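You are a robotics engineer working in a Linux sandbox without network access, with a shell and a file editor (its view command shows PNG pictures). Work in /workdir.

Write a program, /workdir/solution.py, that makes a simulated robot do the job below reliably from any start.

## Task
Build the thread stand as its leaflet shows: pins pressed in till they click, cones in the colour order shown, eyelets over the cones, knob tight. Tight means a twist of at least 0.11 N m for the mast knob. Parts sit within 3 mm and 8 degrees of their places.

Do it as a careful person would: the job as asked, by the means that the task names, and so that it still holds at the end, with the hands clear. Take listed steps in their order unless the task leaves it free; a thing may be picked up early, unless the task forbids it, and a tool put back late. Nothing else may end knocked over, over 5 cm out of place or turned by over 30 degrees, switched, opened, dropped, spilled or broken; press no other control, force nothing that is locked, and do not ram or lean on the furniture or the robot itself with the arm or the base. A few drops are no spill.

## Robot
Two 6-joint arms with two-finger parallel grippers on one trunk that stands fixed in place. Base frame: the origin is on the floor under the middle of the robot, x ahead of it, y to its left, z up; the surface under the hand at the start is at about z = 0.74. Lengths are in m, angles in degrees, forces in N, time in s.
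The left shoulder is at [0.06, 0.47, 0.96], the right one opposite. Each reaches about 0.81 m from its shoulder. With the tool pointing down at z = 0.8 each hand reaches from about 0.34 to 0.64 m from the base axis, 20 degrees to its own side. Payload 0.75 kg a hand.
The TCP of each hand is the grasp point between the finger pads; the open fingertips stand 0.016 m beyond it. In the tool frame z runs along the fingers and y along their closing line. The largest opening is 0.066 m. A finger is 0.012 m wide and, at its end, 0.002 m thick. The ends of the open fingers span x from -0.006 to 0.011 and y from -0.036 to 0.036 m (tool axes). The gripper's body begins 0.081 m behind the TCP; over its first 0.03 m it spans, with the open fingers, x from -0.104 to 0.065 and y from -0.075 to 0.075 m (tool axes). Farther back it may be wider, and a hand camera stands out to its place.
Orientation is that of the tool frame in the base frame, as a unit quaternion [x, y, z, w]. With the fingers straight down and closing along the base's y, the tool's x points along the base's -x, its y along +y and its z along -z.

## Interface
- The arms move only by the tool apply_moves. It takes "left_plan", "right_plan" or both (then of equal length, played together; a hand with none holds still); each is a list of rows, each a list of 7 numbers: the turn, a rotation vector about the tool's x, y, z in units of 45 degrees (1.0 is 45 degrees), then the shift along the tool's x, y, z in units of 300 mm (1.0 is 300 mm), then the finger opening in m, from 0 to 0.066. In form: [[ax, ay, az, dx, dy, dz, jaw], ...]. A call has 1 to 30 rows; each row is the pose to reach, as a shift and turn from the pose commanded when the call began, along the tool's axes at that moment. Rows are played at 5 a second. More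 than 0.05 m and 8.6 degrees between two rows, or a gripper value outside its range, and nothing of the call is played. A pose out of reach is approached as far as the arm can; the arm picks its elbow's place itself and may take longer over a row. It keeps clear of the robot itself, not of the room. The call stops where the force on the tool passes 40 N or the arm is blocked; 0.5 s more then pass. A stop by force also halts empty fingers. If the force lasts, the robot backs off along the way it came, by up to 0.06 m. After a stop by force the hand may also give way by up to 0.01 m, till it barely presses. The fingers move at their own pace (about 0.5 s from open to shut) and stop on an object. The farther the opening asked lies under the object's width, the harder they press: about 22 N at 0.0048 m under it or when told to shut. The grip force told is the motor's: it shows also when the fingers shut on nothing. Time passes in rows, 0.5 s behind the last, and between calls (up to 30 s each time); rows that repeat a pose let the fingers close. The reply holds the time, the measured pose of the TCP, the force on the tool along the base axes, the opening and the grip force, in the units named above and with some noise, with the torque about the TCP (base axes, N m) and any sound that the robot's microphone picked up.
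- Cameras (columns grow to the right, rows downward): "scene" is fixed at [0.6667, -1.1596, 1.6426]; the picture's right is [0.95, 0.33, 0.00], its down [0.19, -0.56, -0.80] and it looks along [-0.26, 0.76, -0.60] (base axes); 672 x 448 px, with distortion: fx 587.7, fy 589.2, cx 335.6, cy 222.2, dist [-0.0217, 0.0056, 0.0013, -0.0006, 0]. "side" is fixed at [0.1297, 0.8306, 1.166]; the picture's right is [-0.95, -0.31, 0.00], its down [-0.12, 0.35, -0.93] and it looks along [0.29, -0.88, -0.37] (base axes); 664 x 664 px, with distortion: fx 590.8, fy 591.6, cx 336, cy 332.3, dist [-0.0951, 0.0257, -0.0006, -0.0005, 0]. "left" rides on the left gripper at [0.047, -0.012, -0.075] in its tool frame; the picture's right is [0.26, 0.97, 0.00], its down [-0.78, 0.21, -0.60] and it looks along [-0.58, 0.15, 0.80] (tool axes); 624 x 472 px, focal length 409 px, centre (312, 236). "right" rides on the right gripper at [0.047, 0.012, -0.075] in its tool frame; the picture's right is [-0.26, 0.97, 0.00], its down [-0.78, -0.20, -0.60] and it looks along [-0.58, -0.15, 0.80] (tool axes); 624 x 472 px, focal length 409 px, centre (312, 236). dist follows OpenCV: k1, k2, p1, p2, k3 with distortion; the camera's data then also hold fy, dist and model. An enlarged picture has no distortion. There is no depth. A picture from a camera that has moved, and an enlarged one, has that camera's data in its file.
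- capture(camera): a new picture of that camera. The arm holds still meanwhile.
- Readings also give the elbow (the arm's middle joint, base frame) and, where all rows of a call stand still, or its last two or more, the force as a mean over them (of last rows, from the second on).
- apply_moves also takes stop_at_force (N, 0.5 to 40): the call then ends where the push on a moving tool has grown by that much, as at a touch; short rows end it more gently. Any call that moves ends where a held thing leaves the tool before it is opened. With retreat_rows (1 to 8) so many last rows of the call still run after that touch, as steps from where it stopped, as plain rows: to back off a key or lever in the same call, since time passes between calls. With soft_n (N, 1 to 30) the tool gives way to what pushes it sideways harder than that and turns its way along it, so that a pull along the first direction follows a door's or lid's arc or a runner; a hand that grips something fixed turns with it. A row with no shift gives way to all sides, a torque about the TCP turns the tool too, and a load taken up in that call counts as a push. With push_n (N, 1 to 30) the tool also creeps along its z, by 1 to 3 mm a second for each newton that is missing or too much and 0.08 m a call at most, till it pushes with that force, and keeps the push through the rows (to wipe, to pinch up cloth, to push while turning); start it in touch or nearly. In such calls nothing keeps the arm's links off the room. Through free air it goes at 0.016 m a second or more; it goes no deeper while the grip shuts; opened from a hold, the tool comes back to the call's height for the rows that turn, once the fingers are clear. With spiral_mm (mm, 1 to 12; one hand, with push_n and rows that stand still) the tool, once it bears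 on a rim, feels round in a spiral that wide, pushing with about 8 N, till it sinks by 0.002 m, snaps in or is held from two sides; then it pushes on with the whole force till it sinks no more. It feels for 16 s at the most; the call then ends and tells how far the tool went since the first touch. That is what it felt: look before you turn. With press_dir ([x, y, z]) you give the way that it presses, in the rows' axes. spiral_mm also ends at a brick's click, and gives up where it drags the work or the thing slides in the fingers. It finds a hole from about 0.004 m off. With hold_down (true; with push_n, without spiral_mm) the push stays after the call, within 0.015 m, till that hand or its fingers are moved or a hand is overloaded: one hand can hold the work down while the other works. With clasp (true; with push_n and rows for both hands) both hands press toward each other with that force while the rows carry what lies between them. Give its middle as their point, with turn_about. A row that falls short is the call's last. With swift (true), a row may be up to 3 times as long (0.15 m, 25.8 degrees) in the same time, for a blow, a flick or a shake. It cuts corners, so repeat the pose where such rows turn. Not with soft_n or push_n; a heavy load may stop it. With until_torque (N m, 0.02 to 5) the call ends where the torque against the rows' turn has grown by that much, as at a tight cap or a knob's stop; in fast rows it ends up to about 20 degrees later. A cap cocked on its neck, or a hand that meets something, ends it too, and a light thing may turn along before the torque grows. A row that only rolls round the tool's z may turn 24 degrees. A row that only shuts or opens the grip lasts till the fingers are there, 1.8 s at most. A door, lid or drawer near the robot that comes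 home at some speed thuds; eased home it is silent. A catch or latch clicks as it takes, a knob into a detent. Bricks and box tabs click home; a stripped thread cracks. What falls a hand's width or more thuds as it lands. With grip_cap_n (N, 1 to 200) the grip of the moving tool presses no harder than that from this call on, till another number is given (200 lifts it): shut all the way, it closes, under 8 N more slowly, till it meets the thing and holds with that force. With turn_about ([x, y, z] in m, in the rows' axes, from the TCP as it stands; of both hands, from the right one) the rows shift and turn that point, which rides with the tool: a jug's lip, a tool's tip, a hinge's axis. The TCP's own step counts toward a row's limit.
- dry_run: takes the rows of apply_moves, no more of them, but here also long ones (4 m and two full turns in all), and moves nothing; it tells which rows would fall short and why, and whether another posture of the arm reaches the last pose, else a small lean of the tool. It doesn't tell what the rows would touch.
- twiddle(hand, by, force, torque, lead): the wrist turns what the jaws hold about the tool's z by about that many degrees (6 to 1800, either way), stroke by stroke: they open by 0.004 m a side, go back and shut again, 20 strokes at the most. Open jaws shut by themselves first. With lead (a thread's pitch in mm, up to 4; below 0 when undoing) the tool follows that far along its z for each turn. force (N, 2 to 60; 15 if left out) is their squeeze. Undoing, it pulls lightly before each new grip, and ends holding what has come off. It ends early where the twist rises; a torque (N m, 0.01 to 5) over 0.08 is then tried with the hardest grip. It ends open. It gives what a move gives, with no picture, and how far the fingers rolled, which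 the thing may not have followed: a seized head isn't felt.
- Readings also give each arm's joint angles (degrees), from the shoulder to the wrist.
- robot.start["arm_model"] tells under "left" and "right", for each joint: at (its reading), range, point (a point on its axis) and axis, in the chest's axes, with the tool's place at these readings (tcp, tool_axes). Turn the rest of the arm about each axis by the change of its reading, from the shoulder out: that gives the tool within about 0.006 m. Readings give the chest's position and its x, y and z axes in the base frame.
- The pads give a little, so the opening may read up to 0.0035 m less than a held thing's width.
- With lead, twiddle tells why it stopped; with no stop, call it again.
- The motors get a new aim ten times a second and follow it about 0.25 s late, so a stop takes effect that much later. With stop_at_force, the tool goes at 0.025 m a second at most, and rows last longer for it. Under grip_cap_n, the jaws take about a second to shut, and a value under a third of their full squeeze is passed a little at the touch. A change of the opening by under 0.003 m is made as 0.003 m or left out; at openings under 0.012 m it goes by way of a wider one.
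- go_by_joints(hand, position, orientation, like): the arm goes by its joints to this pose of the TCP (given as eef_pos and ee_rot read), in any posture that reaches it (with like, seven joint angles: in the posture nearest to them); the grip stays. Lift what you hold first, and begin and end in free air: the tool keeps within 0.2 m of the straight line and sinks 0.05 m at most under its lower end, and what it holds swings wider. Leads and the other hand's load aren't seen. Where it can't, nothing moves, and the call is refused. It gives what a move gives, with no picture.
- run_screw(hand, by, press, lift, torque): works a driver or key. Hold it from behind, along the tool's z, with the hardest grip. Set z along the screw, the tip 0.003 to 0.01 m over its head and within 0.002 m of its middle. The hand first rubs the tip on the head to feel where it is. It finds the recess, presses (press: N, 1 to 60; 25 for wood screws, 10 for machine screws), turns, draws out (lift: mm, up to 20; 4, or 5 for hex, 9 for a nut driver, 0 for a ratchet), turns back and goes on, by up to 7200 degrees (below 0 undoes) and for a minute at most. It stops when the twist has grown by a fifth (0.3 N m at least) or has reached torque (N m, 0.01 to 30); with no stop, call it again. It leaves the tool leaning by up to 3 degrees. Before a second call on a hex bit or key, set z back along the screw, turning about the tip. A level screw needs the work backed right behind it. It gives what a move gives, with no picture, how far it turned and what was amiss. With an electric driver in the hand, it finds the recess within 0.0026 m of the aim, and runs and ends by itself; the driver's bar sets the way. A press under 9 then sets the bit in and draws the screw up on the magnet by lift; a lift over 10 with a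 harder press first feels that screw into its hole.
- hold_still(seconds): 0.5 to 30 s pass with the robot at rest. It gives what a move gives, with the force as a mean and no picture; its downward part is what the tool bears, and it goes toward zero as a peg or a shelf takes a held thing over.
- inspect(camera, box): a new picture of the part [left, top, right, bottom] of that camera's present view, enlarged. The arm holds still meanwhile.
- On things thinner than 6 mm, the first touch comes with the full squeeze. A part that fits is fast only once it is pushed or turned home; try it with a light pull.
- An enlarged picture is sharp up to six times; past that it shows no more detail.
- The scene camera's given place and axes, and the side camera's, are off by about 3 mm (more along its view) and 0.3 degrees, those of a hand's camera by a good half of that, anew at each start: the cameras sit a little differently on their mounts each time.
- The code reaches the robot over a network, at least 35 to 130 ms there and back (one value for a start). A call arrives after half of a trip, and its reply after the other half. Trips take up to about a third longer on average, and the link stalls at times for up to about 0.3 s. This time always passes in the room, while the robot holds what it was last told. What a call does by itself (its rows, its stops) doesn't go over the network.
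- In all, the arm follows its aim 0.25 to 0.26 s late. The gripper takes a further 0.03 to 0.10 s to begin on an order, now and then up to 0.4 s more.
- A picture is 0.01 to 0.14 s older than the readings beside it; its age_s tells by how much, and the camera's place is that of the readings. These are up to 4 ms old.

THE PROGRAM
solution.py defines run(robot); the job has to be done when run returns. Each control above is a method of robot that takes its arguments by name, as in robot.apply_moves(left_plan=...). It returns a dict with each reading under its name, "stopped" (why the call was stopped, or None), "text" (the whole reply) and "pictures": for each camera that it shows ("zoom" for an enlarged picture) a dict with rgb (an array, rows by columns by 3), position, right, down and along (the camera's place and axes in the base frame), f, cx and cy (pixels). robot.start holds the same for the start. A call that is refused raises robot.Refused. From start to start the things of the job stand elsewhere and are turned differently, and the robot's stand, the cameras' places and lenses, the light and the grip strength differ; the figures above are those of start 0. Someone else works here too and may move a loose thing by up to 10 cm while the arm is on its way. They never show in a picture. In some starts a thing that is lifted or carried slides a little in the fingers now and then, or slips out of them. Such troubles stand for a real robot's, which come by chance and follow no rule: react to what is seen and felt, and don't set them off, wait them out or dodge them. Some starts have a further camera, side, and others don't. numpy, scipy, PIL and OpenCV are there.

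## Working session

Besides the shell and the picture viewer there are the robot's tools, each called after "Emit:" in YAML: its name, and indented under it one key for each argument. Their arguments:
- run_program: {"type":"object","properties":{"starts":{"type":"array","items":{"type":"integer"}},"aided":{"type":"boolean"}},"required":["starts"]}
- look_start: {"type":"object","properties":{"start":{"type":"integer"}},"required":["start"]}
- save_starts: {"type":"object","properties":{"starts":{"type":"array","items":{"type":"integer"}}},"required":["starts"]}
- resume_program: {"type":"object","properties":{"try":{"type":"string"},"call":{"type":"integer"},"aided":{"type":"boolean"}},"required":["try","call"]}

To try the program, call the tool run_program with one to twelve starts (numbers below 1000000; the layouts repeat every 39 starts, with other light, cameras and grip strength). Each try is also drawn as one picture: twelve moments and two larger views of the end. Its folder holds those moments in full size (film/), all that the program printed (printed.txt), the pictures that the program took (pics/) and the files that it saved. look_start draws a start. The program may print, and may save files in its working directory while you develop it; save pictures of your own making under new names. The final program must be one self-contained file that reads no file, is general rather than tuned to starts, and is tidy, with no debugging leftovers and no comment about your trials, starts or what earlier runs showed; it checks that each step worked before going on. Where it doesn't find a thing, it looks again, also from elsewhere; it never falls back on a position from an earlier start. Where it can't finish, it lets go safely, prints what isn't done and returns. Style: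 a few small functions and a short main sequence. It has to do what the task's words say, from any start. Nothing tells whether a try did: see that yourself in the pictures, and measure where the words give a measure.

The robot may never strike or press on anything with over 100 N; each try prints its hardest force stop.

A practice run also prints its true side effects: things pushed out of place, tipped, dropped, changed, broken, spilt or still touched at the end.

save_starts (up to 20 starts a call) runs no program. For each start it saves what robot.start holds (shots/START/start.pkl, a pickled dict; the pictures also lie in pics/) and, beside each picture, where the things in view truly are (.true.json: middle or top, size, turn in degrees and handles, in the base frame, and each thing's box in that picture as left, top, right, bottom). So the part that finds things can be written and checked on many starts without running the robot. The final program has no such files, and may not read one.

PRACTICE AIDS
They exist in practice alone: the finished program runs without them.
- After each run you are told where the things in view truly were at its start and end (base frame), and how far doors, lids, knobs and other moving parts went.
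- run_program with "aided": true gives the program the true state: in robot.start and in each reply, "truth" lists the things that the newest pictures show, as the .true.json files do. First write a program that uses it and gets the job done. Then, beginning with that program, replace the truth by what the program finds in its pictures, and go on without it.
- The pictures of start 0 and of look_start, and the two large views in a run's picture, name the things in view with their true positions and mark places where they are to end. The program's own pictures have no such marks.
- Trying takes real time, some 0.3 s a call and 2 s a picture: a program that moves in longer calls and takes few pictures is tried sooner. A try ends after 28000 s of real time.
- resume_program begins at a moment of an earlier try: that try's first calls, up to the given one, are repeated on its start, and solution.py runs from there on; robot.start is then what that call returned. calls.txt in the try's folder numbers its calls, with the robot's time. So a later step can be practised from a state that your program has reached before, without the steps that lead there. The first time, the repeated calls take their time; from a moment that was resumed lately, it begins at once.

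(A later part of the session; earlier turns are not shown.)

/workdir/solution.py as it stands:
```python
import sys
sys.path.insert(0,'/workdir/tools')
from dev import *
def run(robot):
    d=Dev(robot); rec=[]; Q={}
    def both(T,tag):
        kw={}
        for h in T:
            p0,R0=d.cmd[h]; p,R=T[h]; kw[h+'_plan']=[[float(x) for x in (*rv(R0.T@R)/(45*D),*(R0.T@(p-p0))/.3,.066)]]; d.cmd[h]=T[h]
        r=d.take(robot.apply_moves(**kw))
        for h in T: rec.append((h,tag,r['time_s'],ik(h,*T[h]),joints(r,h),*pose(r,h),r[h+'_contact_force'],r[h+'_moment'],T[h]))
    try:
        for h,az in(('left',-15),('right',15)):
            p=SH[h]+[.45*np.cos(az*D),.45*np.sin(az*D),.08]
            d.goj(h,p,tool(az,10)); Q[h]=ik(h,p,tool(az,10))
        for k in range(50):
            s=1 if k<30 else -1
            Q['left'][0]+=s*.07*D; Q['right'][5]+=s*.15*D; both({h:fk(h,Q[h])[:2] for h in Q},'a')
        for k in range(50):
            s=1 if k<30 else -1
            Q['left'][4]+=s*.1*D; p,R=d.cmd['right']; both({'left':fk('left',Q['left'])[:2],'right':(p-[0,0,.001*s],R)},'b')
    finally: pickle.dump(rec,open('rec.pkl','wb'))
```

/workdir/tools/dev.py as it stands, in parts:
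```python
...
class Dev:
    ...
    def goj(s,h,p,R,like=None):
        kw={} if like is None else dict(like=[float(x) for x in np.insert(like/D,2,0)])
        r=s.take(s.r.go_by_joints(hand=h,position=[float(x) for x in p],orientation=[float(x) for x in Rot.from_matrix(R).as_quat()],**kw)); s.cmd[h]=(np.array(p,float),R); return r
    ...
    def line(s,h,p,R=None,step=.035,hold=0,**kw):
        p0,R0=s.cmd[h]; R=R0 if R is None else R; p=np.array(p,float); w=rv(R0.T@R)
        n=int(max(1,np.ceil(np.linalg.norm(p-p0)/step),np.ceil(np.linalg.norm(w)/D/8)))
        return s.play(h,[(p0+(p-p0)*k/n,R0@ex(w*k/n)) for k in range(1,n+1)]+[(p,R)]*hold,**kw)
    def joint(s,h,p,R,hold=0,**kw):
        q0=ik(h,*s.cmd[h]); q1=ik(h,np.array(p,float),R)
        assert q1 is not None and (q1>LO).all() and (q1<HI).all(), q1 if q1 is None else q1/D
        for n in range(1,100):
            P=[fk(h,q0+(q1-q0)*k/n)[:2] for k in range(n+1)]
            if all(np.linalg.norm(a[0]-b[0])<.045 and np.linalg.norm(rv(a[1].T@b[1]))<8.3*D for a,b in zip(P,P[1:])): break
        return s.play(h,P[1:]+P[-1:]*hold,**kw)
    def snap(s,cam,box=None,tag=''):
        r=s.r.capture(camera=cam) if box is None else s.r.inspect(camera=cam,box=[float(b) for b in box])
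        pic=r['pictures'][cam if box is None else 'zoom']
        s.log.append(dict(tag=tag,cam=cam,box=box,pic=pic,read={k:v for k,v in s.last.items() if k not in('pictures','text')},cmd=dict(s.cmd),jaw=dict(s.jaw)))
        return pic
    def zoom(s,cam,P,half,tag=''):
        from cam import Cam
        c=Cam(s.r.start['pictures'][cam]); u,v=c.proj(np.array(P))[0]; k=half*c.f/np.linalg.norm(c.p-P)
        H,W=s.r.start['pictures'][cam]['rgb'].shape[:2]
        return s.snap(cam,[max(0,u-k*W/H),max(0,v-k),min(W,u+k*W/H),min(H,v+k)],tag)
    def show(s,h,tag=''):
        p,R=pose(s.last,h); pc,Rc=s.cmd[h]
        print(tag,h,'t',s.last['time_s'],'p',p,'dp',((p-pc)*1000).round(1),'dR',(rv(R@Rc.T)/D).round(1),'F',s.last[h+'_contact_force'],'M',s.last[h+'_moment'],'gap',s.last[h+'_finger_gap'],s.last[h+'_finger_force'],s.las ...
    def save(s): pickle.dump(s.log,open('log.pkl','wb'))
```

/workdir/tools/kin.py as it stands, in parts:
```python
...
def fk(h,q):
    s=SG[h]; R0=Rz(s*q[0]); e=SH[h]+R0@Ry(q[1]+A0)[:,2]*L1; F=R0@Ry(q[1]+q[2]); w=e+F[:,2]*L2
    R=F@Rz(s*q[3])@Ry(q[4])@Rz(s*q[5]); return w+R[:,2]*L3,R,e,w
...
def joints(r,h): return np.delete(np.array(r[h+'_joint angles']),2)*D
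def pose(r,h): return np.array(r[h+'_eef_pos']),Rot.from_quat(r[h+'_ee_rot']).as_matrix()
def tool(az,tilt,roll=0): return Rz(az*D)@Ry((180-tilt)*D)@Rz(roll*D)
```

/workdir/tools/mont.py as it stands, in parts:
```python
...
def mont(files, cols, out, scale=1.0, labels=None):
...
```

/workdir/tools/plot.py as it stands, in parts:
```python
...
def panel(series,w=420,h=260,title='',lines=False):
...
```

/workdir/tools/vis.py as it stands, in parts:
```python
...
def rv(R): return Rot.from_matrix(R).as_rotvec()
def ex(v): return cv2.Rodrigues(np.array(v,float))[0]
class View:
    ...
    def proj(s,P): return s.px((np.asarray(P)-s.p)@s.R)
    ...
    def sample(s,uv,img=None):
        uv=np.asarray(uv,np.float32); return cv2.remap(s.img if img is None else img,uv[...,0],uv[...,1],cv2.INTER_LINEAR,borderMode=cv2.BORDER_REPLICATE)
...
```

View /workdir/view/a.png

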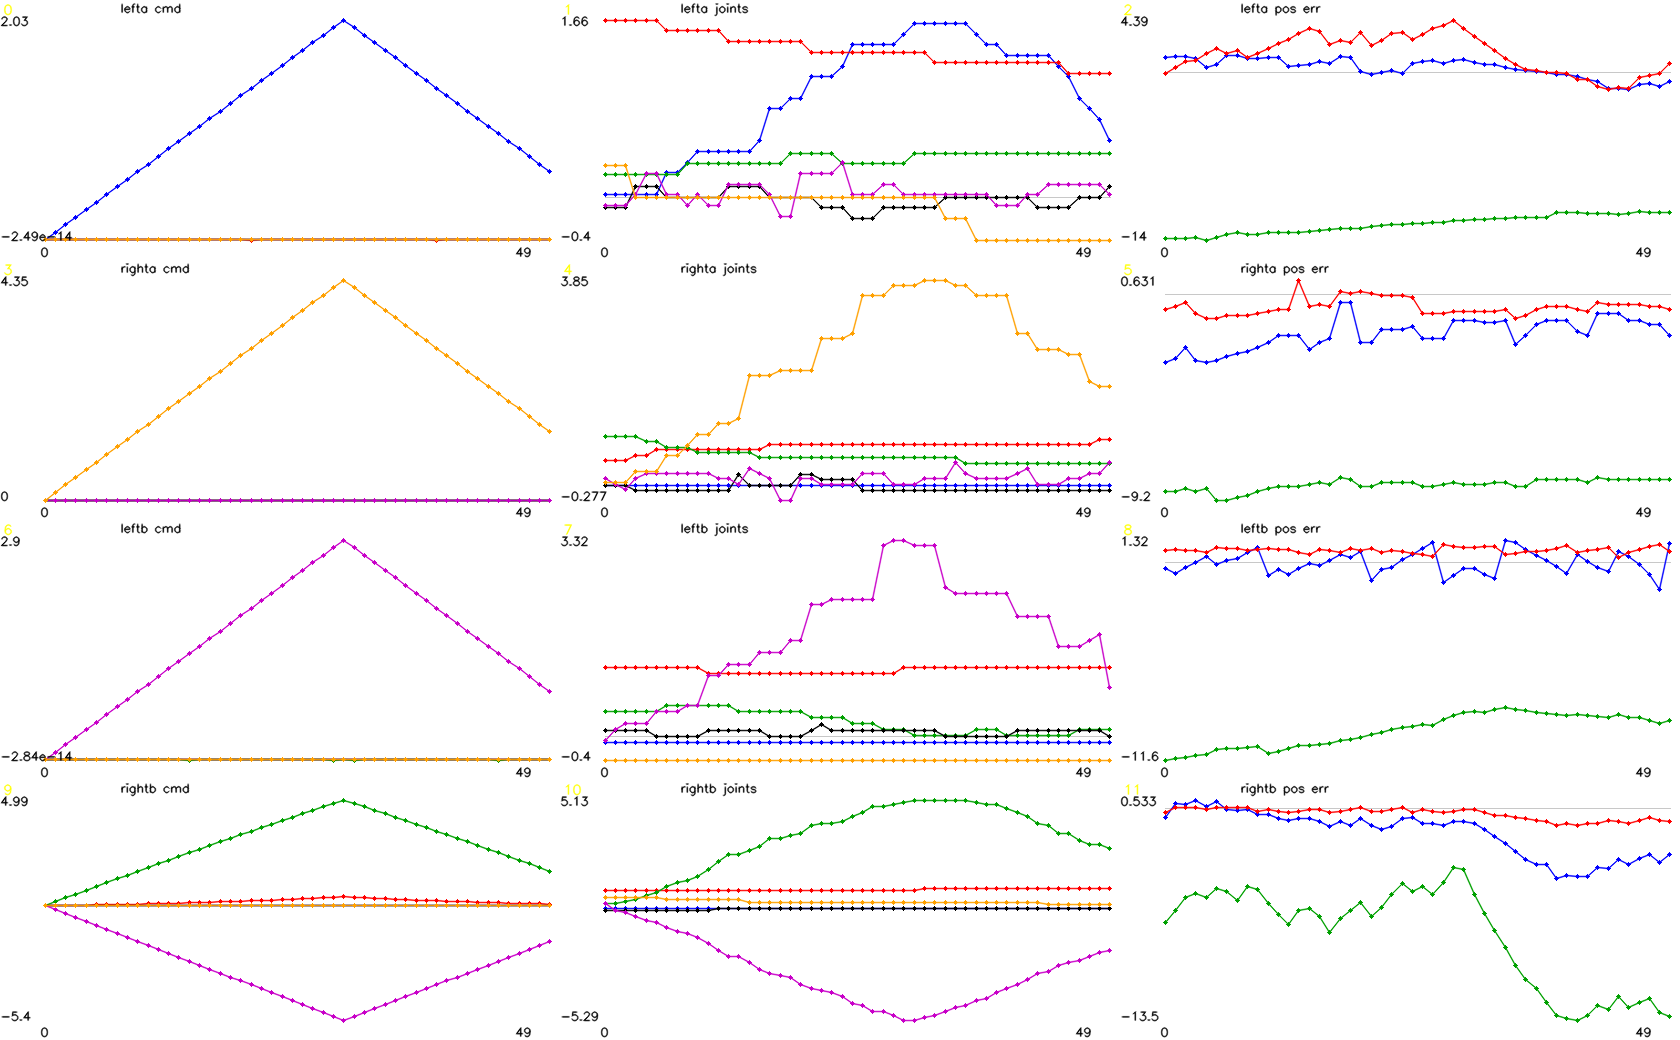

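```bash
cd /workdir; python3 - <<'E'
import sys,pickle,glob; sys.path.insert(0,'tools')
from an3 import *
rec=pickle.load(open('runs/007_start4/rec.pkl','rb'))
def orth(M): u,_,v=np.linalg.svd(M); return u@v
def gs(a,b,order):
    a=a/np.linalg.norm(a); b=b-a*(a@b); b/=np.linalg.norm(b); M=np.zeros((3,3)); M[:,order[0]]=a; M[:,order[1]]=b; k=3-sum(order); M[:,k]=np.cross(M[:,(k+1)%3],M[:,(k+2)%3]); return M
H={'none':lambda R:R,'mat2':lambda R:orth(R.round(2)),'quat2':lambda R:Rot.from_quat(Rot.from_matrix(R).as_quat().round(2)).as_matrix(),'rv2':lambda R:ex(rv(R).round(2))}
for o in((2,1),(2,0),(0,1),(1,2),(0,2),(1,0)): H['gs%d%d'%o]=lambda R,o=o:gs(R[:,o[0]].round(2),R[:,o[1]].round(2),o)
for sq in('xyz','XYZ','zyx','ZYZ','zxy','yxz'):
    H['eul'+sq]=lambda R,sq=sq:Rot.from_euler(sq,Rot.from_matrix(R).as_euler(sq,degrees=True).round(0),degrees=True).as_matrix()
    H['eulr'+sq]=lambda R,sq=sq:Rot.from_euler(sq,Rot.from_matrix(R).as_euler(sq).round(2)).as_matrix()
for n,f in H.items():
    out=[]
    for h,tag in(('left','a'),('right','a'),('left','b')):
        L=[r for r in rec if r[0]==h and r[1]==tag]
        E=np.array([r[4]-ik(h,r[9][0],f(r[9][1])) for r in L])/D; out.append(E.std(0)[[0,3,4,5]])
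    print(n,*out)
L=[r for r in rec if r[0]=='right' and r[1]=='a']
for r in L[:32]: print((r[3]/D)[3:],(r[4]/D)[3:],np.array2string(Rot.from_matrix(r[9][1]).as_quat(),precision=4),np.array2string(r[5],precision=4))
E
```

```text
none [0.22 0.08 0.11 0.2 ] [0.   0.09 0.13 0.42] [0.   0.05 0.28 0.  ]
mat2 [0.23 0.08 0.12 0.23] [0.04 0.11 0.13 0.43] [0.04 0.11 0.3  0.07]
quat2 [0.23 0.08 0.11 0.4 ] [0.05 0.15 0.13 0.57] [0.06 0.13 0.57 0.07]
rv2 [0.23 0.15 0.17 0.21] [0.05 0.17 0.25 0.45] [0.05 0.11 0.36 0.04]
gs21 [0.24 0.1  0.11 0.27] [0.   0.09 0.13 0.42] [0.08 0.19 0.38 0.11]
gs20 [0.24 0.1  0.11 0.3 ] [0.   0.09 0.13 0.46] [0.08 0.19 0.38 0.14]
gs01 [0.22 0.08 0.13 0.27] [0.08 0.18 0.13 0.49] [0.   0.05 0.34 0.05]
gs12 [0.22 0.08 0.11 0.26] [0.08 0.19 0.13 0.46] [0.   0.05 0.38 0.  ]
gs02 [0.24 0.1  0.13 0.3 ] [0.   0.09 0.13 0.46] [0.08 0.19 0.34 0.14]
gs10 [0.22 0.08 0.13 0.26] [0.08 0.18 0.13 0.46] [0.   0.05 0.34 0.  ]
eulxyz [0.22 0.1  0.11 0.35] [0.17 0.38 0.13 0.57] [0.   0.05 0.47 0.  ]
eulrxyz [0.22 0.12 0.11 0.29] [0.08 0.18 0.13 0.49] [0.   0.05 0.37 0.  ]
eulXYZ [0.24 0.1  0.11 0.34] [0.   0.09 0.13 0.52] [0.13 0.3  0.49 0.14]
eulrXYZ [0.23 0.12 0.14 0.25] [0.   0.09 0.13 0.44] [0.08 0.2  0.37 0.29]
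eulzyx [0.24 0.1  0.11 0.34] [0.   0.09 0.13 0.52] [0.13 0.3  0.49 0.14]
eulrzyx [0.23 0.12 0.14 0.25] [0.   0.09 0.13 0.44] [0.08 0.2  0.37 0.29]
eulZYZ [0.22 0.1  0.11 0.35] [0.   0.09 0.13 0.49] [0.   0.05 0.47 0.  ]
eulrZYZ [0.22 0.08 0.11 0.27] [0.   0.09 0.13 0.46] [0.   0.05 0.31 0.  ]
eulzxy [0.24 0.1  0.11 0.37] [0.   0.09 0.13 0.52] [0.13 0.29 0.49 0.21]
eulrzxy [0.24 0.1  0.11 0.28] [0.   0.09 0.13 0.47] [0.09 0.2  0.4  0.12]
eulyxz [0.22 0.1  0.11 0.35] [0.17 0.38 0.14 0.56] [0.   0.05 0.47 0.  ]
eulryxz [0.22 0.08 0.11 0.27] [0.08 0.18 0.13 0.48] [0.   0.05 0.31 0.  ]
[-0.   78.78  0.15] [ 0.  78.9  0.2] [-0.1287  0.9878  0.0115  0.0864] [ 0.4916 -0.3542  1.0312]
[-0.   78.78  0.3 ] [ 0.  78.8  0.2] [-0.1274  0.988   0.0116  0.0864] [ 0.4918 -0.3541  1.0312]
[-0.   78.78  0.45] [ 0.  78.7  0.2] [-0.1261  0.9882  0.0117  0.0864] [ 0.4923 -0.3539  1.0313]
[-0.   78.78  0.6 ] [-0.1 78.9  0.4] [-0.1249  0.9883  0.0118  0.0863] [ 0.4917 -0.3544  1.0312]
[-0.   78.78  0.75] [-0.1 79.   0.4] [-0.1236  0.9885  0.0119  0.0863] [ 0.4916 -0.3546  1.0313]
[-0.   78.78  0.9 ] [-0.1 79.   0.4] [-0.1223  0.9887  0.0121  0.0863] [ 0.4917 -0.3546  1.0308]
[-0.   78.78  1.05] [-0.1 79.   0.7] [-0.121   0.9888  0.0122  0.0863] [ 0.4919 -0.3545  1.0308]
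[-0.   78.78  1.2 ] [-0.1 79.   0.7] [-0.1197  0.989   0.0123  0.0863] [ 0.492  -0.3545  1.0309]
[-0.   78.78  1.35] [-0.1 79.   0.9] [-0.1184  0.9891  0.0124  0.0863] [ 0.4921 -0.3545  1.031 ]
[-0.   78.78  1.5 ] [-0.1 79.   1.1] [-0.1171  0.9893  0.0125  0.0863] [ 0.4923 -0.3544  1.0312]
[-0.   78.78  1.65] [-0.1 79.   1.1] [-0.1158  0.9894  0.0126  0.0862] [ 0.4925 -0.3543  1.0313]
[-0.   78.78  1.8 ] [-0.1 78.9  1.3] [-0.1145  0.9896  0.0127  0.0862] [ 0.4928 -0.3542  1.0314]
[-0.   78.78  1.95] [-0.1 78.9  1.3] [-0.1132  0.9897  0.0128  0.0862] [ 0.4928 -0.3542  1.0314]
[-0.   78.78  2.1 ] [ 0.2 78.8  1.4] [-0.1119  0.9899  0.013   0.0862] [ 0.4928 -0.3529  1.0314]
[-0.   78.78  2.25] [ 0.  79.1  2.2] [-0.1106  0.99    0.0131  0.0862] [ 0.4922 -0.3541  1.0315]
[-0.   78.78  2.4 ] [ 0.  79.   2.2] [-0.1093  0.9902  0.0132  0.0862] [ 0.4925 -0.354   1.0316]
[-0.   78.78  2.55] [ 0.  78.9  2.2] [-0.108   0.9903  0.0133  0.0861] [ 0.4927 -0.3541  1.0315]
[-0.   78.78  2.7 ] [ 0.  78.5  2.3] [-0.1067  0.9905  0.0134  0.0861] [ 0.4943 -0.3534  1.0318]
[-0.   78.78  2.85] [ 0.  78.5  2.3] [-0.1054  0.9906  0.0135  0.0861] [ 0.4943 -0.3535  1.0317]
[-0.   78.78  3.  ] [ 0.2 78.9  2.3] [-0.1041  0.9907  0.0136  0.0861] [ 0.4925 -0.3534  1.0314]
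[-0.   78.78  3.15] [ 0.2 78.9  2.3] [-0.1028  0.9909  0.0137  0.0861] [ 0.4925 -0.3535  1.0314]
[-0.   78.78  3.3 ] [ 0.1 78.8  2.9] [-0.1015  0.991   0.0139  0.086 ] [ 0.4931 -0.3536  1.0316]
[-0.   78.78  3.45] [ 0.1 78.8  2.9] [-0.1002  0.9911  0.014   0.086 ] [ 0.4931 -0.3536  1.0316]
[-0.   78.78  3.6 ] [ 0.1 78.8  2.9] [-0.0989  0.9913  0.0141  0.086 ] [ 0.4931 -0.3536  1.0316]
[-0.   78.78  3.75] [ 0.1 78.8  3. ] [-0.0976  0.9914  0.0142  0.086 ] [ 0.4932 -0.3537  1.0316]
[-0.   78.78  3.9 ] [-0.1 79.   3.7] [-0.0963  0.9915  0.0143  0.086 ] [ 0.4927 -0.3544  1.0314]
[-0.   78.78  4.05] [-0.1 79.   3.7] [-0.095   0.9916  0.0144  0.086 ] [ 0.4927 -0.3544  1.0314]
[-0.   78.78  4.2 ] [-0.1 79.   3.7] [-0.0938  0.9918  0.0145  0.0859] [ 0.4927 -0.3544  1.0315]
[-0.   78.78  4.35] [-0.1 78.8  3.9] [-0.0925  0.9919  0.0146  0.0859] [ 0.4935 -0.3543  1.0316]
[-0.   78.78  4.5 ] [-0.1 78.8  3.9] [-0.0912  0.992   0.0148  0.0859] [ 0.4935 -0.3543  1.0315]
[-0.   78.78  4.35] [-0.1 78.8  3.9] [-0.0925  0.9919  0.0146  0.0859] [ 0.4935 -0.3543  1.0315]
[-0.   78.78  4.2 ] [-0.1 78.9  4. ] [-0.0938  0.9918  0.0145  0.0859] [ 0.4934 -0.3543  1.0315]
```

```bash
cd /workdir; python3 - <<'E'
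import sys,pickle,glob; sys.path.insert(0,'tools')
from an3 import *
rec=pickle.load(open('runs/007_start4/rec.pkl','rb'))
for h,tag in(('left','b'),('left','a')):
  L=[r for r in rec if r[0]==h and r[1]==tag]
  print(h,tag)
  for r in L: print(round(r[2],1),(r[3]/D)[[0,4]],(r[4]/D),np.array2string(r[5],precision=4))
E
```

```text
left b
44.9 [15.7  78.88] [15.6 12.  80.8  0.1 78.8 -0.4] [0.4925 0.349  1.0283]
45.7 [15.7  78.98] [15.6 12.  80.8  0.1 79.  -0.4] [0.4919 0.3492 1.0283]
46.6 [15.7  79.08] [15.6 12.  80.8  0.1 79.1 -0.4] [0.4919 0.3492 1.0283]
47.4 [15.7  79.18] [15.6 12.  80.8  0.1 79.1 -0.4] [0.4919 0.3493 1.0284]
48.2 [15.7  79.28] [15.6 12.  80.8  0.1 79.1 -0.4] [0.4919 0.3493 1.0284]
49.0 [15.7  79.38] [15.6 12.  80.8  0.  79.3 -0.4] [0.4911 0.3497 1.0286]
49.8 [15.7  79.48] [15.6 12.  80.9  0.  79.3 -0.4] [0.491  0.3497 1.0286]
50.6 [15.7  79.58] [15.6 12.  80.9  0.  79.3 -0.4] [0.4908 0.3498 1.0286]
51.4 [15.7  79.68] [15.6 12.  80.9  0.  79.4 -0.4] [0.4908 0.3498 1.0286]
52.3 [15.7  79.78] [15.6 12.  80.9  0.  79.4 -0.4] [0.4908 0.3499 1.0286]
53.1 [15.7  79.88] [15.6 11.9 80.9  0.1 79.9 -0.4] [0.4888 0.3501 1.0281]
53.9 [15.7  79.98] [15.6 11.9 80.9  0.1 79.9 -0.4] [0.4888 0.3501 1.0282]
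54.7 [15.7  80.08] [15.6 11.9 80.9  0.1 80.1 -0.4] [0.4882 0.3502 1.0283]
55.6 [15.7  80.18] [15.6 11.9 80.8  0.1 80.1 -0.4] [0.4882 0.3501 1.0284]
56.4 [15.7  80.28] [15.6 11.9 80.8  0.1 80.1 -0.4] [0.4882 0.3501 1.0284]
57.2 [15.7  80.38] [15.6 11.9 80.8  0.1 80.3 -0.4] [0.4877 0.3505 1.0284]
58.0 [15.7  80.48] [15.6 11.9 80.8  0.  80.3 -0.4] [0.4877 0.3505 1.0284]
58.8 [15.7  80.58] [15.6 11.9 80.8  0.  80.3 -0.4] [0.4877 0.3505 1.0285]
59.6 [15.7  80.68] [15.6 11.9 80.8  0.  80.5 -0.4] [0.4872 0.3508 1.0285]
60.4 [15.7  80.78] [15.6 11.9 80.8  0.  80.5 -0.4] [0.4872 0.3508 1.0286]
61.2 [15.7  80.88] [15.6 11.9 80.7  0.1 81.1 -0.4] [0.4852 0.351  1.0287]
62.1 [15.7  80.98] [15.6 11.9 80.7  0.2 81.1 -0.4] [0.4855 0.3509 1.0288]
62.9 [15.7  81.08] [15.6 11.9 80.7  0.1 81.2 -0.4] [0.4853 0.3511 1.0289]
63.7 [15.7  81.18] [15.6 11.9 80.7  0.1 81.2 -0.4] [0.4854 0.3511 1.029 ]
64.5 [15.7  81.28] [15.6 11.9 80.6  0.1 81.2 -0.4] [0.4854 0.3511 1.029 ]
65.3 [15.7  81.38] [15.6 11.9 80.6  0.1 81.2 -0.4] [0.4854 0.3511 1.0291]
66.1 [15.7  81.48] [15.6 11.9 80.6  0.1 81.2 -0.4] [0.4854 0.3511 1.029 ]
66.9 [15.7  81.58] [15.6 11.9 80.5  0.1 82.1 -0.4] [0.4827 0.3519 1.0293]
67.8 [15.7  81.68] [15.6 11.9 80.5  0.1 82.2 -0.4] [0.4828 0.3519 1.0295]
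68.6 [15.7  81.78] [15.6 12.  80.5  0.1 82.2 -0.4] [0.4829 0.3519 1.0296]
69.4 [15.7  81.68] [15.6 12.  80.4  0.1 82.1 -0.4] [0.4832 0.3518 1.0297]
70.2 [15.7  81.58] [15.6 12.  80.4  0.1 82.1 -0.4] [0.4832 0.3518 1.0297]
71.0 [15.7  81.48] [15.6 12.  80.4  0.1 82.1 -0.4] [0.4833 0.3517 1.0299]
71.8 [15.7  81.38] [15.6 12.  80.4  0.  81.4 -0.4] [0.4859 0.3511 1.0301]
72.6 [15.7  81.28] [15.6 12.  80.4  0.  81.3 -0.4] [0.4861 0.3511 1.03  ]
73.4 [15.7  81.18] [15.6 12.  80.4  0.  81.3 -0.4] [0.486  0.3511 1.03  ]
74.3 [15.7  81.08] [15.6 12.  80.5  0.  81.3 -0.4] [0.486  0.351  1.0299]
75.1 [15.7  80.98] [15.6 12.  80.5  0.  81.3 -0.4] [0.486  0.351  1.0299]
75.9 [15.7  80.88] [15.6 12.  80.5  0.  81.3 -0.4] [0.486  0.351  1.0299]
76.7 [15.7  80.78] [15.6 12.  80.4  0.  81.3 -0.4] [0.4859 0.3511 1.0299]
77.5 [15.7  80.68] [15.6 12.  80.4  0.1 80.9 -0.4] [0.4874 0.3506 1.03  ]
78.3 [15.7  80.58] [15.6 12.  80.4  0.1 80.9 -0.4] [0.4873 0.3506 1.03  ]
79.1 [15.7  80.48] [15.6 12.  80.4  0.1 80.9 -0.4] [0.4873 0.3506 1.03  ]
80.0 [15.7  80.38] [15.6 12.  80.4  0.1 80.9 -0.4] [0.4874 0.3506 1.03  ]
80.8 [15.7  80.28] [15.6 12.  80.4  0.1 80.4 -0.4] [0.4889 0.3499 1.0302]
81.6 [15.7  80.18] [15.6 12.  80.4  0.1 80.4 -0.4] [0.4889 0.3501 1.0301]
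82.4 [15.7  80.08] [15.6 12.  80.5  0.1 80.4 -0.4] [0.4888 0.3502 1.0301]
83.2 [15.7  79.98] [15.6 12.  80.5  0.1 80.5 -0.4] [0.4885 0.3503 1.03  ]
84.0 [15.7  79.88] [15.6 12.  80.5  0.1 80.6 -0.4] [0.488  0.3503 1.0299]
84.8 [15.7  79.78] [15.6 12.  80.5  0.  79.7 -0.4] [0.491  0.3498 1.0301]
left a
3.9 [15.07 78.78] [15.1 12.5 80.6 -0.1 78.7  0.3] [0.4958 0.3529 1.0261]
4.7 [15.14 78.78] [15.1 12.5 80.6 -0.1 78.7  0.3] [0.4957 0.3529 1.0261]
5.5 [15.21 78.78] [15.1 12.5 80.6 -0.1 78.7  0.3] [0.4956 0.3529 1.0261]
6.3 [15.28 78.78] [15.1 12.5 80.6  0.1 78.8  0. ] [0.4953 0.3524 1.0262]
7.1 [15.35 78.78] [15.1 12.5 80.6  0.1 79.   0. ] [0.4944 0.3525 1.026 ]
7.9 [15.42 78.78] [15.1 12.5 80.6  0.1 79.   0. ] [0.4945 0.3524 1.0262]
8.7 [15.49 78.78] [15.3 12.4 80.6  0.  78.8  0. ] [0.4951 0.3514 1.0265]
9.6 [15.56 78.78] [15.3 12.4 80.6  0.  78.8  0. ] [0.4949 0.3511 1.0266]
10.4 [15.63 78.78] [15.4 12.4 80.7  0.  78.7  0. ] [0.4945 0.35   1.0265]
11.2 [15.7  78.78] [15.5 12.4 80.7  0.  78.8  0. ] [0.4944 0.3498 1.0265]
12.0 [15.77 78.78] [15.5 12.4 80.7  0.  78.7  0. ] [0.4943 0.3497 1.0266]
12.8 [15.84 78.78] [15.5 12.4 80.7  0.  78.7  0. ] [0.4942 0.3496 1.0266]
13.6 [15.91 78.78] [15.5 12.3 80.7  0.1 78.9  0. ] [0.4933 0.3494 1.0266]
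14.4 [15.98 78.78] [15.5 12.3 80.7  0.1 78.9  0. ] [0.4932 0.3494 1.0266]
15.4 [16.05 78.78] [15.5 12.3 80.7  0.1 78.9  0. ] [0.4931 0.3493 1.0267]
16.3 [16.12 78.78] [15.6 12.3 80.7  0.1 78.9  0. ] [0.4932 0.3485 1.0268]
17.1 [16.19 78.78] [15.9 12.3 80.7  0.  78.8  0. ] [0.4929 0.3469 1.0269]
17.9 [16.26 78.78] [15.9 12.3 80.7  0.  78.6  0. ] [0.4933 0.3467 1.027 ]
18.7 [16.33 78.78] [16.  12.3 80.8  0.  78.6  0. ] [0.4931 0.346  1.027 ]
19.5 [16.4  78.78] [16.  12.3 80.8  0.  79.   0. ] [0.4918 0.3463 1.027 ]
20.3 [16.47 78.78] [16.2 12.2 80.8  0.  79.   0. ] [0.4914 0.3447 1.0271]
21.1 [16.54 78.78] [16.2 12.2 80.8 -0.1 79.   0. ] [0.4914 0.3446 1.0272]
22.0 [16.61 78.78] [16.2 12.2 80.8 -0.1 79.   0. ] [0.4914 0.3446 1.0273]
22.8 [16.68 78.78] [16.3 12.2 80.7 -0.1 79.1  0. ] [0.491  0.3442 1.0273]
23.6 [16.75 78.78] [16.5 12.2 80.7 -0.2 78.8  0. ] [0.4917 0.3431 1.0274]
24.4 [16.82 78.78] [16.5 12.2 80.7 -0.2 78.8  0. ] [0.4917 0.343  1.0274]
25.2 [16.89 78.78] [16.5 12.2 80.7 -0.2 78.8  0. ] [0.4916 0.3429 1.0275]
26.0 [16.96 78.78] [16.5 12.2 80.7 -0.1 78.9  0. ] [0.4912 0.3427 1.0275]
26.8 [17.03 78.78] [16.5 12.2 80.7 -0.1 78.9  0. ] [0.4913 0.3426 1.0276]
27.6 [17.1  78.78] [16.6 12.2 80.7 -0.1 78.8  0. ] [0.4912 0.3414 1.0276]
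28.5 [17.03 78.78] [16.7 12.2 80.8 -0.1 78.8  0. ] [0.4911 0.3412 1.0277]
29.3 [16.96 78.78] [16.7 12.2 80.8 -0.1 78.8  0. ] [0.4911 0.3412 1.0277]
30.1 [16.89 78.78] [16.7 12.1 80.8 -0.1 78.8  0. ] [0.4913 0.3411 1.0278]
30.9 [16.82 78.78] [16.7 12.1 80.8  0.  78.8 -0.2] [0.4912 0.341  1.0278]
31.8 [16.75 78.78] [16.7 12.1 80.8  0.  78.8 -0.2] [0.4912 0.341  1.0279]
32.6 [16.68 78.78] [16.7 12.1 80.8  0.  78.8 -0.2] [0.4912 0.3411 1.0279]
33.4 [16.61 78.78] [16.6 12.1 80.8  0.  78.8 -0.4] [0.4913 0.3415 1.0279]
34.2 [16.54 78.78] [16.5 12.1 80.8  0.  78.8 -0.4] [0.4914 0.3419 1.0279]
35.1 [16.47 78.78] [16.5 12.1 80.8  0.  78.7 -0.4] [0.4914 0.3424 1.0283]
35.9 [16.4  78.78] [16.4 12.1 80.8  0.  78.7 -0.4] [0.4915 0.3429 1.0283]
36.7 [16.33 78.78] [16.4 12.1 80.8  0.  78.7 -0.4] [0.4915 0.3429 1.0283]
37.5 [16.26 78.78] [16.4 12.1 80.8  0.  78.8 -0.4] [0.4914 0.3434 1.0282]
38.3 [16.19 78.78] [16.4 12.1 80.8 -0.1 78.8 -0.4] [0.4914 0.3434 1.0282]
39.1 [16.12 78.78] [16.4 12.1 80.8 -0.1 78.9 -0.4] [0.491  0.3436 1.0282]
40.0 [16.05 78.78] [16.3 12.1 80.8 -0.1 78.9 -0.4] [0.4911 0.3443 1.0281]
40.9 [15.98 78.78] [16.2 12.  80.8 -0.1 78.9 -0.4] [0.4912 0.3448 1.0282]
41.7 [15.91 78.78] [16.  12.  80.8  0.  78.9 -0.4] [0.4918 0.3462 1.0284]
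42.5 [15.84 78.78] [15.9 12.  80.8  0.  78.9 -0.4] [0.492  0.3469 1.0283]
43.3 [15.77 78.78] [15.8 12.  80.8  0.  78.9 -0.4] [0.4919 0.3476 1.0283]
44.1 [15.7  78.78] [15.6 12.  80.8  0.1 78.8 -0.4] [0.4925 0.349  1.0283]
```

```bash
cd /workdir; python3 - <<'E'
s=open('solution.py').read()
a=s.index("        for k in range(50):"); b=s.index("    finally")
s=s[:a]+'''        for k in range(70):
            s=1 if k<40 else -1
            p,R=d.cmd['left']; p2,R2=d.cmd['right']; both({'left':(p+s*.0003*Rz(-15*D)[:,0],R),'right':(p2+s*.0003*Rz(15*D)[:,1],R2)},'a')
        for k in range(40):
            s=1 if k%2 else -1
            p,R=d.cmd['left']; p2,R2=d.cmd['right']; both({'left':(p,R@Rz(s*2*D)),'right':(p2,R2@Rz(.02*D))},'b')
'''+s[b:]
open('solution.py','w').write(s)
E
```

```text
(no output)
```

Emit:
run_program:
  starts: [4]
  aided: true

```text
start 4: the program ran to its end; ended at 94 s after 112 calls; force stops 0; side effects: none; picture: runs/008_start4/film.png
truly, at the start (base frame, m): felt pad middle [0.394, -0.128, 0.744], turned -2.0 degrees; cone holder middle [0.357, -0.364, 0.759], turned 176.0 degrees; overlock cone middle [0.57, 0.494, 0.795], turned 160.0 degrees; felt pad middle [0.486, -0.156, 0.744], turned -103.0 degrees; cone holder middle [0.499, -0.321, 0.759], turned -17.0 degrees; overlock cone middle [0.479, 0.507, 0.795], turned 115.0 degrees; felt pad middle [0.341, 0.017, 0.744], turned 157.0 degrees; cone holder middle [0.448, -0.397, 0.759], turned -106.0 degrees; overlock cone middle [0.584, 0.396, 0.795], turned -32.0 degrees; felt pad middle [0.343, -0.264, 0.744], turned -21.0 degrees; cone holder middle [0.318, -0.132, 0.759], turned 64.0 degrees; overlock cone middle [0.488, 0.326, 0.795], turned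 96.0 degrees; mast middle [0.584, -0.34, 0.856], turned -90.0 degrees; guide bar middle [0.357, 0.411, 0.746], turned -81.0 degrees; wound bobbin middle [0.371, 0.159, 0.745], turned 111.0 degrees; spool pin middle [0.585, -0.14, 0.795], turned -90.0 degrees
truly, at the end (base frame, m): felt pad middle [0.394, -0.128, 0.744], turned -2.0 degrees; cone holder middle [0.357, -0.364, 0.759], turned 176.0 degrees; overlock cone middle [0.57, 0.494, 0.795], turned 160.0 degrees; felt pad middle [0.486, -0.156, 0.744], turned -103.0 degrees; cone holder middle [0.499, -0.321, 0.759], turned -17.0 degrees; overlock cone middle [0.479, 0.507, 0.795], turned 115.0 degrees; felt pad middle [0.341, 0.017, 0.744], turned 157.0 degrees; cone holder middle [0.448, -0.397, 0.759], turned -106.0 degrees; overlock cone middle [0.584, 0.396, 0.795], turned -32.0 degrees; felt pad middle [0.343, -0.264, 0.744], turned -21.0 degrees; cone holder middle [0.318, -0.132, 0.759], turned 64.0 degrees; overlock cone middle [0.488, 0.326, 0.795], turned 96.0 degrees; mast middle [0.584, -0.34, 0.856], turned -90.0 degrees; guide bar middle [0.357, 0.411, 0.746], turned -81.0 degrees; wound bobbin middle [0.371, 0.159, 0.745], turned 111.0 degrees; spool pin middle [0.585, -0.14, 0.795], turned -90.0 degrees
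```

```bash
cd /workdir; python3 - <<'E'
import sys,pickle,glob; sys.path.insert(0,'tools')
from an3 import *; from plot import *; from mont import mont
rec=pickle.load(open(sorted(glob.glob('runs/*/rec.pkl'))[-1],'rb')); ims=[]
for h,tag in(('left','a'),('right','a'),('left','b'),('right','b')):
    L=[r for r in rec if r[0]==h and r[1]==tag]; k=np.arange(len(L)); C=np.array([r[3] for r in L])/D; Q=np.array([ik(h,r[5],r[6]) for r in L])/D; Q2=np.array([r[4] for r in L])/D
    ims.append(panel([(k,C[:,j]-C[0,j]) for j in range(6)],title=h+tag+' cmd',lines=True,w=560))
    ims.append(panel([(k,Q2[:,j]-C[0,j]) for j in range(6)],title=h+tag+' joints',lines=True,w=560))
    P=np.array([r[5]-L[0][5] for r in L])*1000@Rz(15*D*SG[h])
    ims.append(panel([(k,P[:,j]) for j in range(3)],title=h+tag+' pos',lines=True,w=560))
mont(ims,3,'view/a.png')
E
```

```text
(no output)
```

View /workdir/view/a.png

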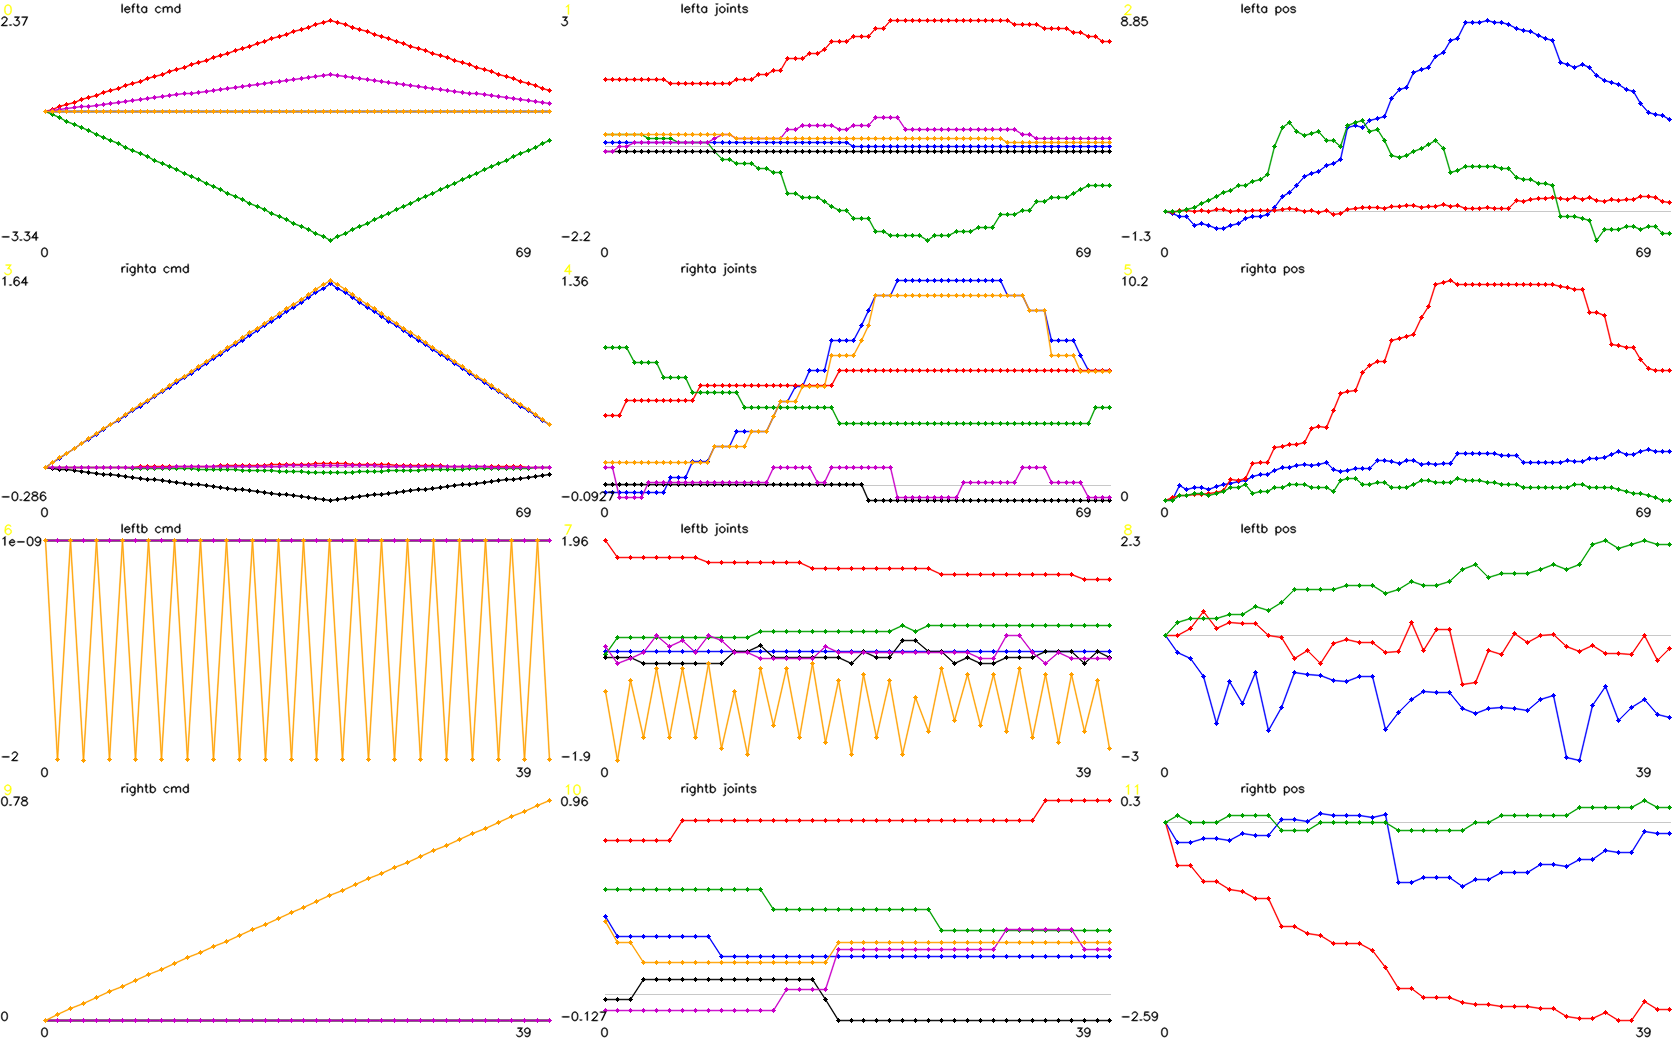

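```bash
cd /workdir; cat > solution.py <<'E'
import sys
sys.path.insert(0,'/workdir/tools')
from dev import *
def run(robot):
    d=Dev(robot)
    try:
        d.goj('right',[.3,-.5,1.1],tool(0,0))
        h='left'; P=np.array([.36,.36,1.02])
        d.goj(h,P,tool(-30,0))
        for k,(az,tilt,roll,jaw) in enumerate([(-34,0,0,.066),(-34,0,90,.066),(-34,0,90,.0),(-34,0,-90,.03),(-34,0,150,.066)]):
            d.jaw[h]=jaw; d.joint(h,P,tool(az,tilt,roll),hold=4)
            d.show(h,k); d.snap(h,tag=k); d.zoom('scene',P+[0,0,.08],.15,k)
        d.joint(h,P,tool(-34,0,0))
        d.goj(h,[.3,.5,1.1],tool(0,0))
        h='right'; P=np.array([.27,-.25,.92])
        for k,(az,tilt,roll,jaw) in enumerate([(0,0,0,.066),(0,0,90,.066),(0,0,90,.0),(0,0,-90,.03)]):
            d.jaw[h]=jaw; d.joint(h,P,tool(az,tilt,roll),hold=4)
            d.show(h,k); d.snap(h,tag=k); d.zoom('side',P+[0,0,.08],.15,k)
    finally: d.save()
E
```

```text
(no output)
```

Emit:
run_program:
  starts: [4]
  aided: true

```text
start 4: the program ran to its end; ended at 47 s after 32 calls; force stops 0; side effects: none; picture: runs/009_start4/film.png
truly, at the start (base frame, m): felt pad middle [0.394, -0.128, 0.744], turned -2.0 degrees; cone holder middle [0.357, -0.364, 0.759], turned 176.0 degrees; overlock cone middle [0.57, 0.494, 0.795], turned 160.0 degrees; felt pad middle [0.486, -0.156, 0.744], turned -103.0 degrees; cone holder middle [0.499, -0.321, 0.759], turned -17.0 degrees; overlock cone middle [0.479, 0.507, 0.795], turned 115.0 degrees; felt pad middle [0.341, 0.017, 0.744], turned 157.0 degrees; cone holder middle [0.448, -0.397, 0.759], turned -106.0 degrees; overlock cone middle [0.584, 0.396, 0.795], turned -32.0 degrees; felt pad middle [0.343, -0.264, 0.744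], turned -21.0 degrees; cone holder middle [0.318, -0.132, 0.759], turned 64.0 degrees; overlock cone middle [0.488, 0.326, 0.795], turned 96.0 degrees; mast middle [0.584, -0.34, 0.856], turned -90.0 degrees; guide bar middle [0.357, 0.411, 0.746], turned -81.0 degrees; wound bobbin middle [0.371, 0.159, 0.745], turned 111.0 degrees; spool pin middle [0.585, -0.14, 0.795], turned -90.0 degrees
truly, at the end (base frame, m): felt pad middle [0.394, -0.128, 0.744], turned -2.0 degrees; cone holder middle [0.357, -0.364, 0.759], turned 176.0 degrees; overlock cone middle [0.57, 0.494, 0.795], turned 160.0 degrees; felt pad middle [0.486, -0.156, 0.744], turned -103.0 degrees; cone holder middle [0.499, -0.321, 0.759], turned -17.0 degrees; overlock cone middle [0.479, 0.507, 0.795], turned 115.0 degrees; felt pad middle [0.341, 0.017, 0.744], turned 157.0 degrees; cone holder middle [0.448, -0.397, 0.759], turned -106.0 degrees; overlock cone middle [0.584, 0.396, 0.795], turned -32.0 degrees; felt pad middle [0.343, -0.264, 0.744], turned -21.0 degrees; cone holder middle [0.318, -0.132, 0.759], turned 64.0 degrees; overlock cone middle [0.488, 0.326, 0.795], turned 96.0 degrees; mast middle [0.584, -0.34, 0.856], turned -90.0 degrees; guide bar middle [0.357, 0.411, 0.746], turned -81.0 degrees; wound bobbin middle [0.371, 0.159, 0.745], turned 111.0 degrees; spool pin middle [0.585, -0.14, 0.795], turned -90.0 degrees
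0 left t 5.3 p [0.3606 0.3601 1.0132] dp [ 0.6  0.1 -6.8] dR [ 0.5  1.2 -0.1] F [4.9, -1.3, 1.1] M [-0.05, 0.05, -0.01] gap 0.0659 0.0  
1 left t 9.1 p [0.3602 0.3598 1.013 ] dp [ 0.2 -0.2 -7. ] dR [0.4 1.1 0.6] F [3.9, -1.5, 0.7] M [0.02, 0.05, 0.06] gap 0.0659 0.1  
2 left t 11.4 p [0.36   0.36   1.0126] dp [-0.   0.  -7.4] dR [0.4 1.1 0.4] F [2.6, -1.2, -0.6] M [0.04, -0.07, 0.04] gap 0.0 26.2  
3 left t 17.5 p [0.3594 0.3595 1.013 ] dp [-0.6 -0.5 -7. ] dR [ 0.2  1.1 -0.6] F [1.5, -0.5, 0.4] M [0.02, -0.05, -0.11] gap 0.03 0.1  
4 left t 25.6 p [0.3584 0.3606 1.0134] dp [-1.6  0.6 -6.6] dR [0.6 1.4 0.4] F [-1.7, -0.7, -1.5] M [0.0, -0.03, 0.05] gap 0.0659 0.0  
0 right t 34.6 p [ 0.2691 -0.2541  0.9167] dp [-0.9 -4.1 -3.3] dR [-0.3  0.5  0.1] F [1.0, 0.7, 3.0] M [-0.02, 0.05, 0.06] gap 0.0659 0.1  
1 right t 38.5 p [ 0.2679 -0.2533  0.9154] dp [-2.1 -3.3 -4.6] dR [-0.6  0.5  0.3] F [-1.0, -2.6, -0.5] M [0.05, 0.0, 0.07] gap 0.0659 0.1  
2 right t 40.7 p [ 0.2675 -0.2528  0.9154] dp [-2.5 -2.8 -4.6] dR [-0.6  0.6 -0.3] F [-1.0, -1.0, 0.0] M [-0.02, 0.02, -0.01] gap 0.0 23.5  
3 right t 46.8 p [ 0.2676 -0.253   0.9153] dp [-2.4 -3.  -4.7] dR [-0.7  0.7 -0.4] F [-2.9, -1.6, 0.2] M [-0.06, -0.02, -0.08] gap 0.03 0.0
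```

```bash
cd /workdir; sed -i 's/L1,L2,L3,A0=.*/L1,L2,L3,A0=np.hypot(.3,.05955),.3,.199744,np.arctan2(.05955,.3)/' tools/kin.py; cat > tools/an4.py <<'E'
import sys,pickle,glob; sys.path.insert(0,'/workdir/tools')
from vis import *; from mont import mont
log=pickle.load(open('runs/009_start4/log.pkl','rb')); ims=[]
for e in log:
    if e['cam']!='side' and not(e['cam']=='scene' and e['tag'] in(0,1)): continue
    h='right' if e['cam']=='side' else 'left'; p,R=pose(e['read'],h); v=View(e['pic'])
    if h=='left':
        q=joints(e['read'],h); p0,R0=fk(h,q)[:2]; p1,R1=fk(h,q+np.array([-.48,.47,.04,-.08,1,1.59])*D)[:2]; p=p+p1-p0; R=R1@R0.T@R
    look=R.T@v.R[:,2]; a=0 if abs(look[1])>abs(look[0]) else 1
    # orthographic-like rectification onto the tool plane
    u,w=np.meshgrid(np.arange(-.13,.13,.0004),np.arange(-.23,.04,.0004)); Q=np.zeros(u.shape+(3,)); Q[...,a]=u; Q[...,2]=w
    im=np.clip(v.sample(v.proj(Q@R.T+p),v.rgb).astype(float)**.6*9,0,255).astype(np.uint8)[...,::-1].copy()
    for t in np.arange(-.12,.121,.02): cv2.line(im,(int((t+.13)/.0004),0),(int((t+.13)/.0004),675),(0,255,255) if abs(t)<1e-6 else(0,140,0),1)
    for t in np.arange(-.22,.03,.02): cv2.line(im,(0,int((t+.23)/.0004)),(650,int((t+.23)/.0004)),(0,255,255) if abs(t)<1e-6 else(0,140,0),1)
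    ims.append(im); print(h,'xy'[a],look.round(2))
mont(ims,3,'view/a.png')
E
python3 tools/an4.py
```

```text
left y [-0.77 -0.33  0.54]
left x [-0.34  0.77  0.55]
right x [-0.22  0.92  0.33]
right y [0.92 0.22 0.32]
right y [0.92 0.21 0.32]
right y [-0.92 -0.21  0.32]
```

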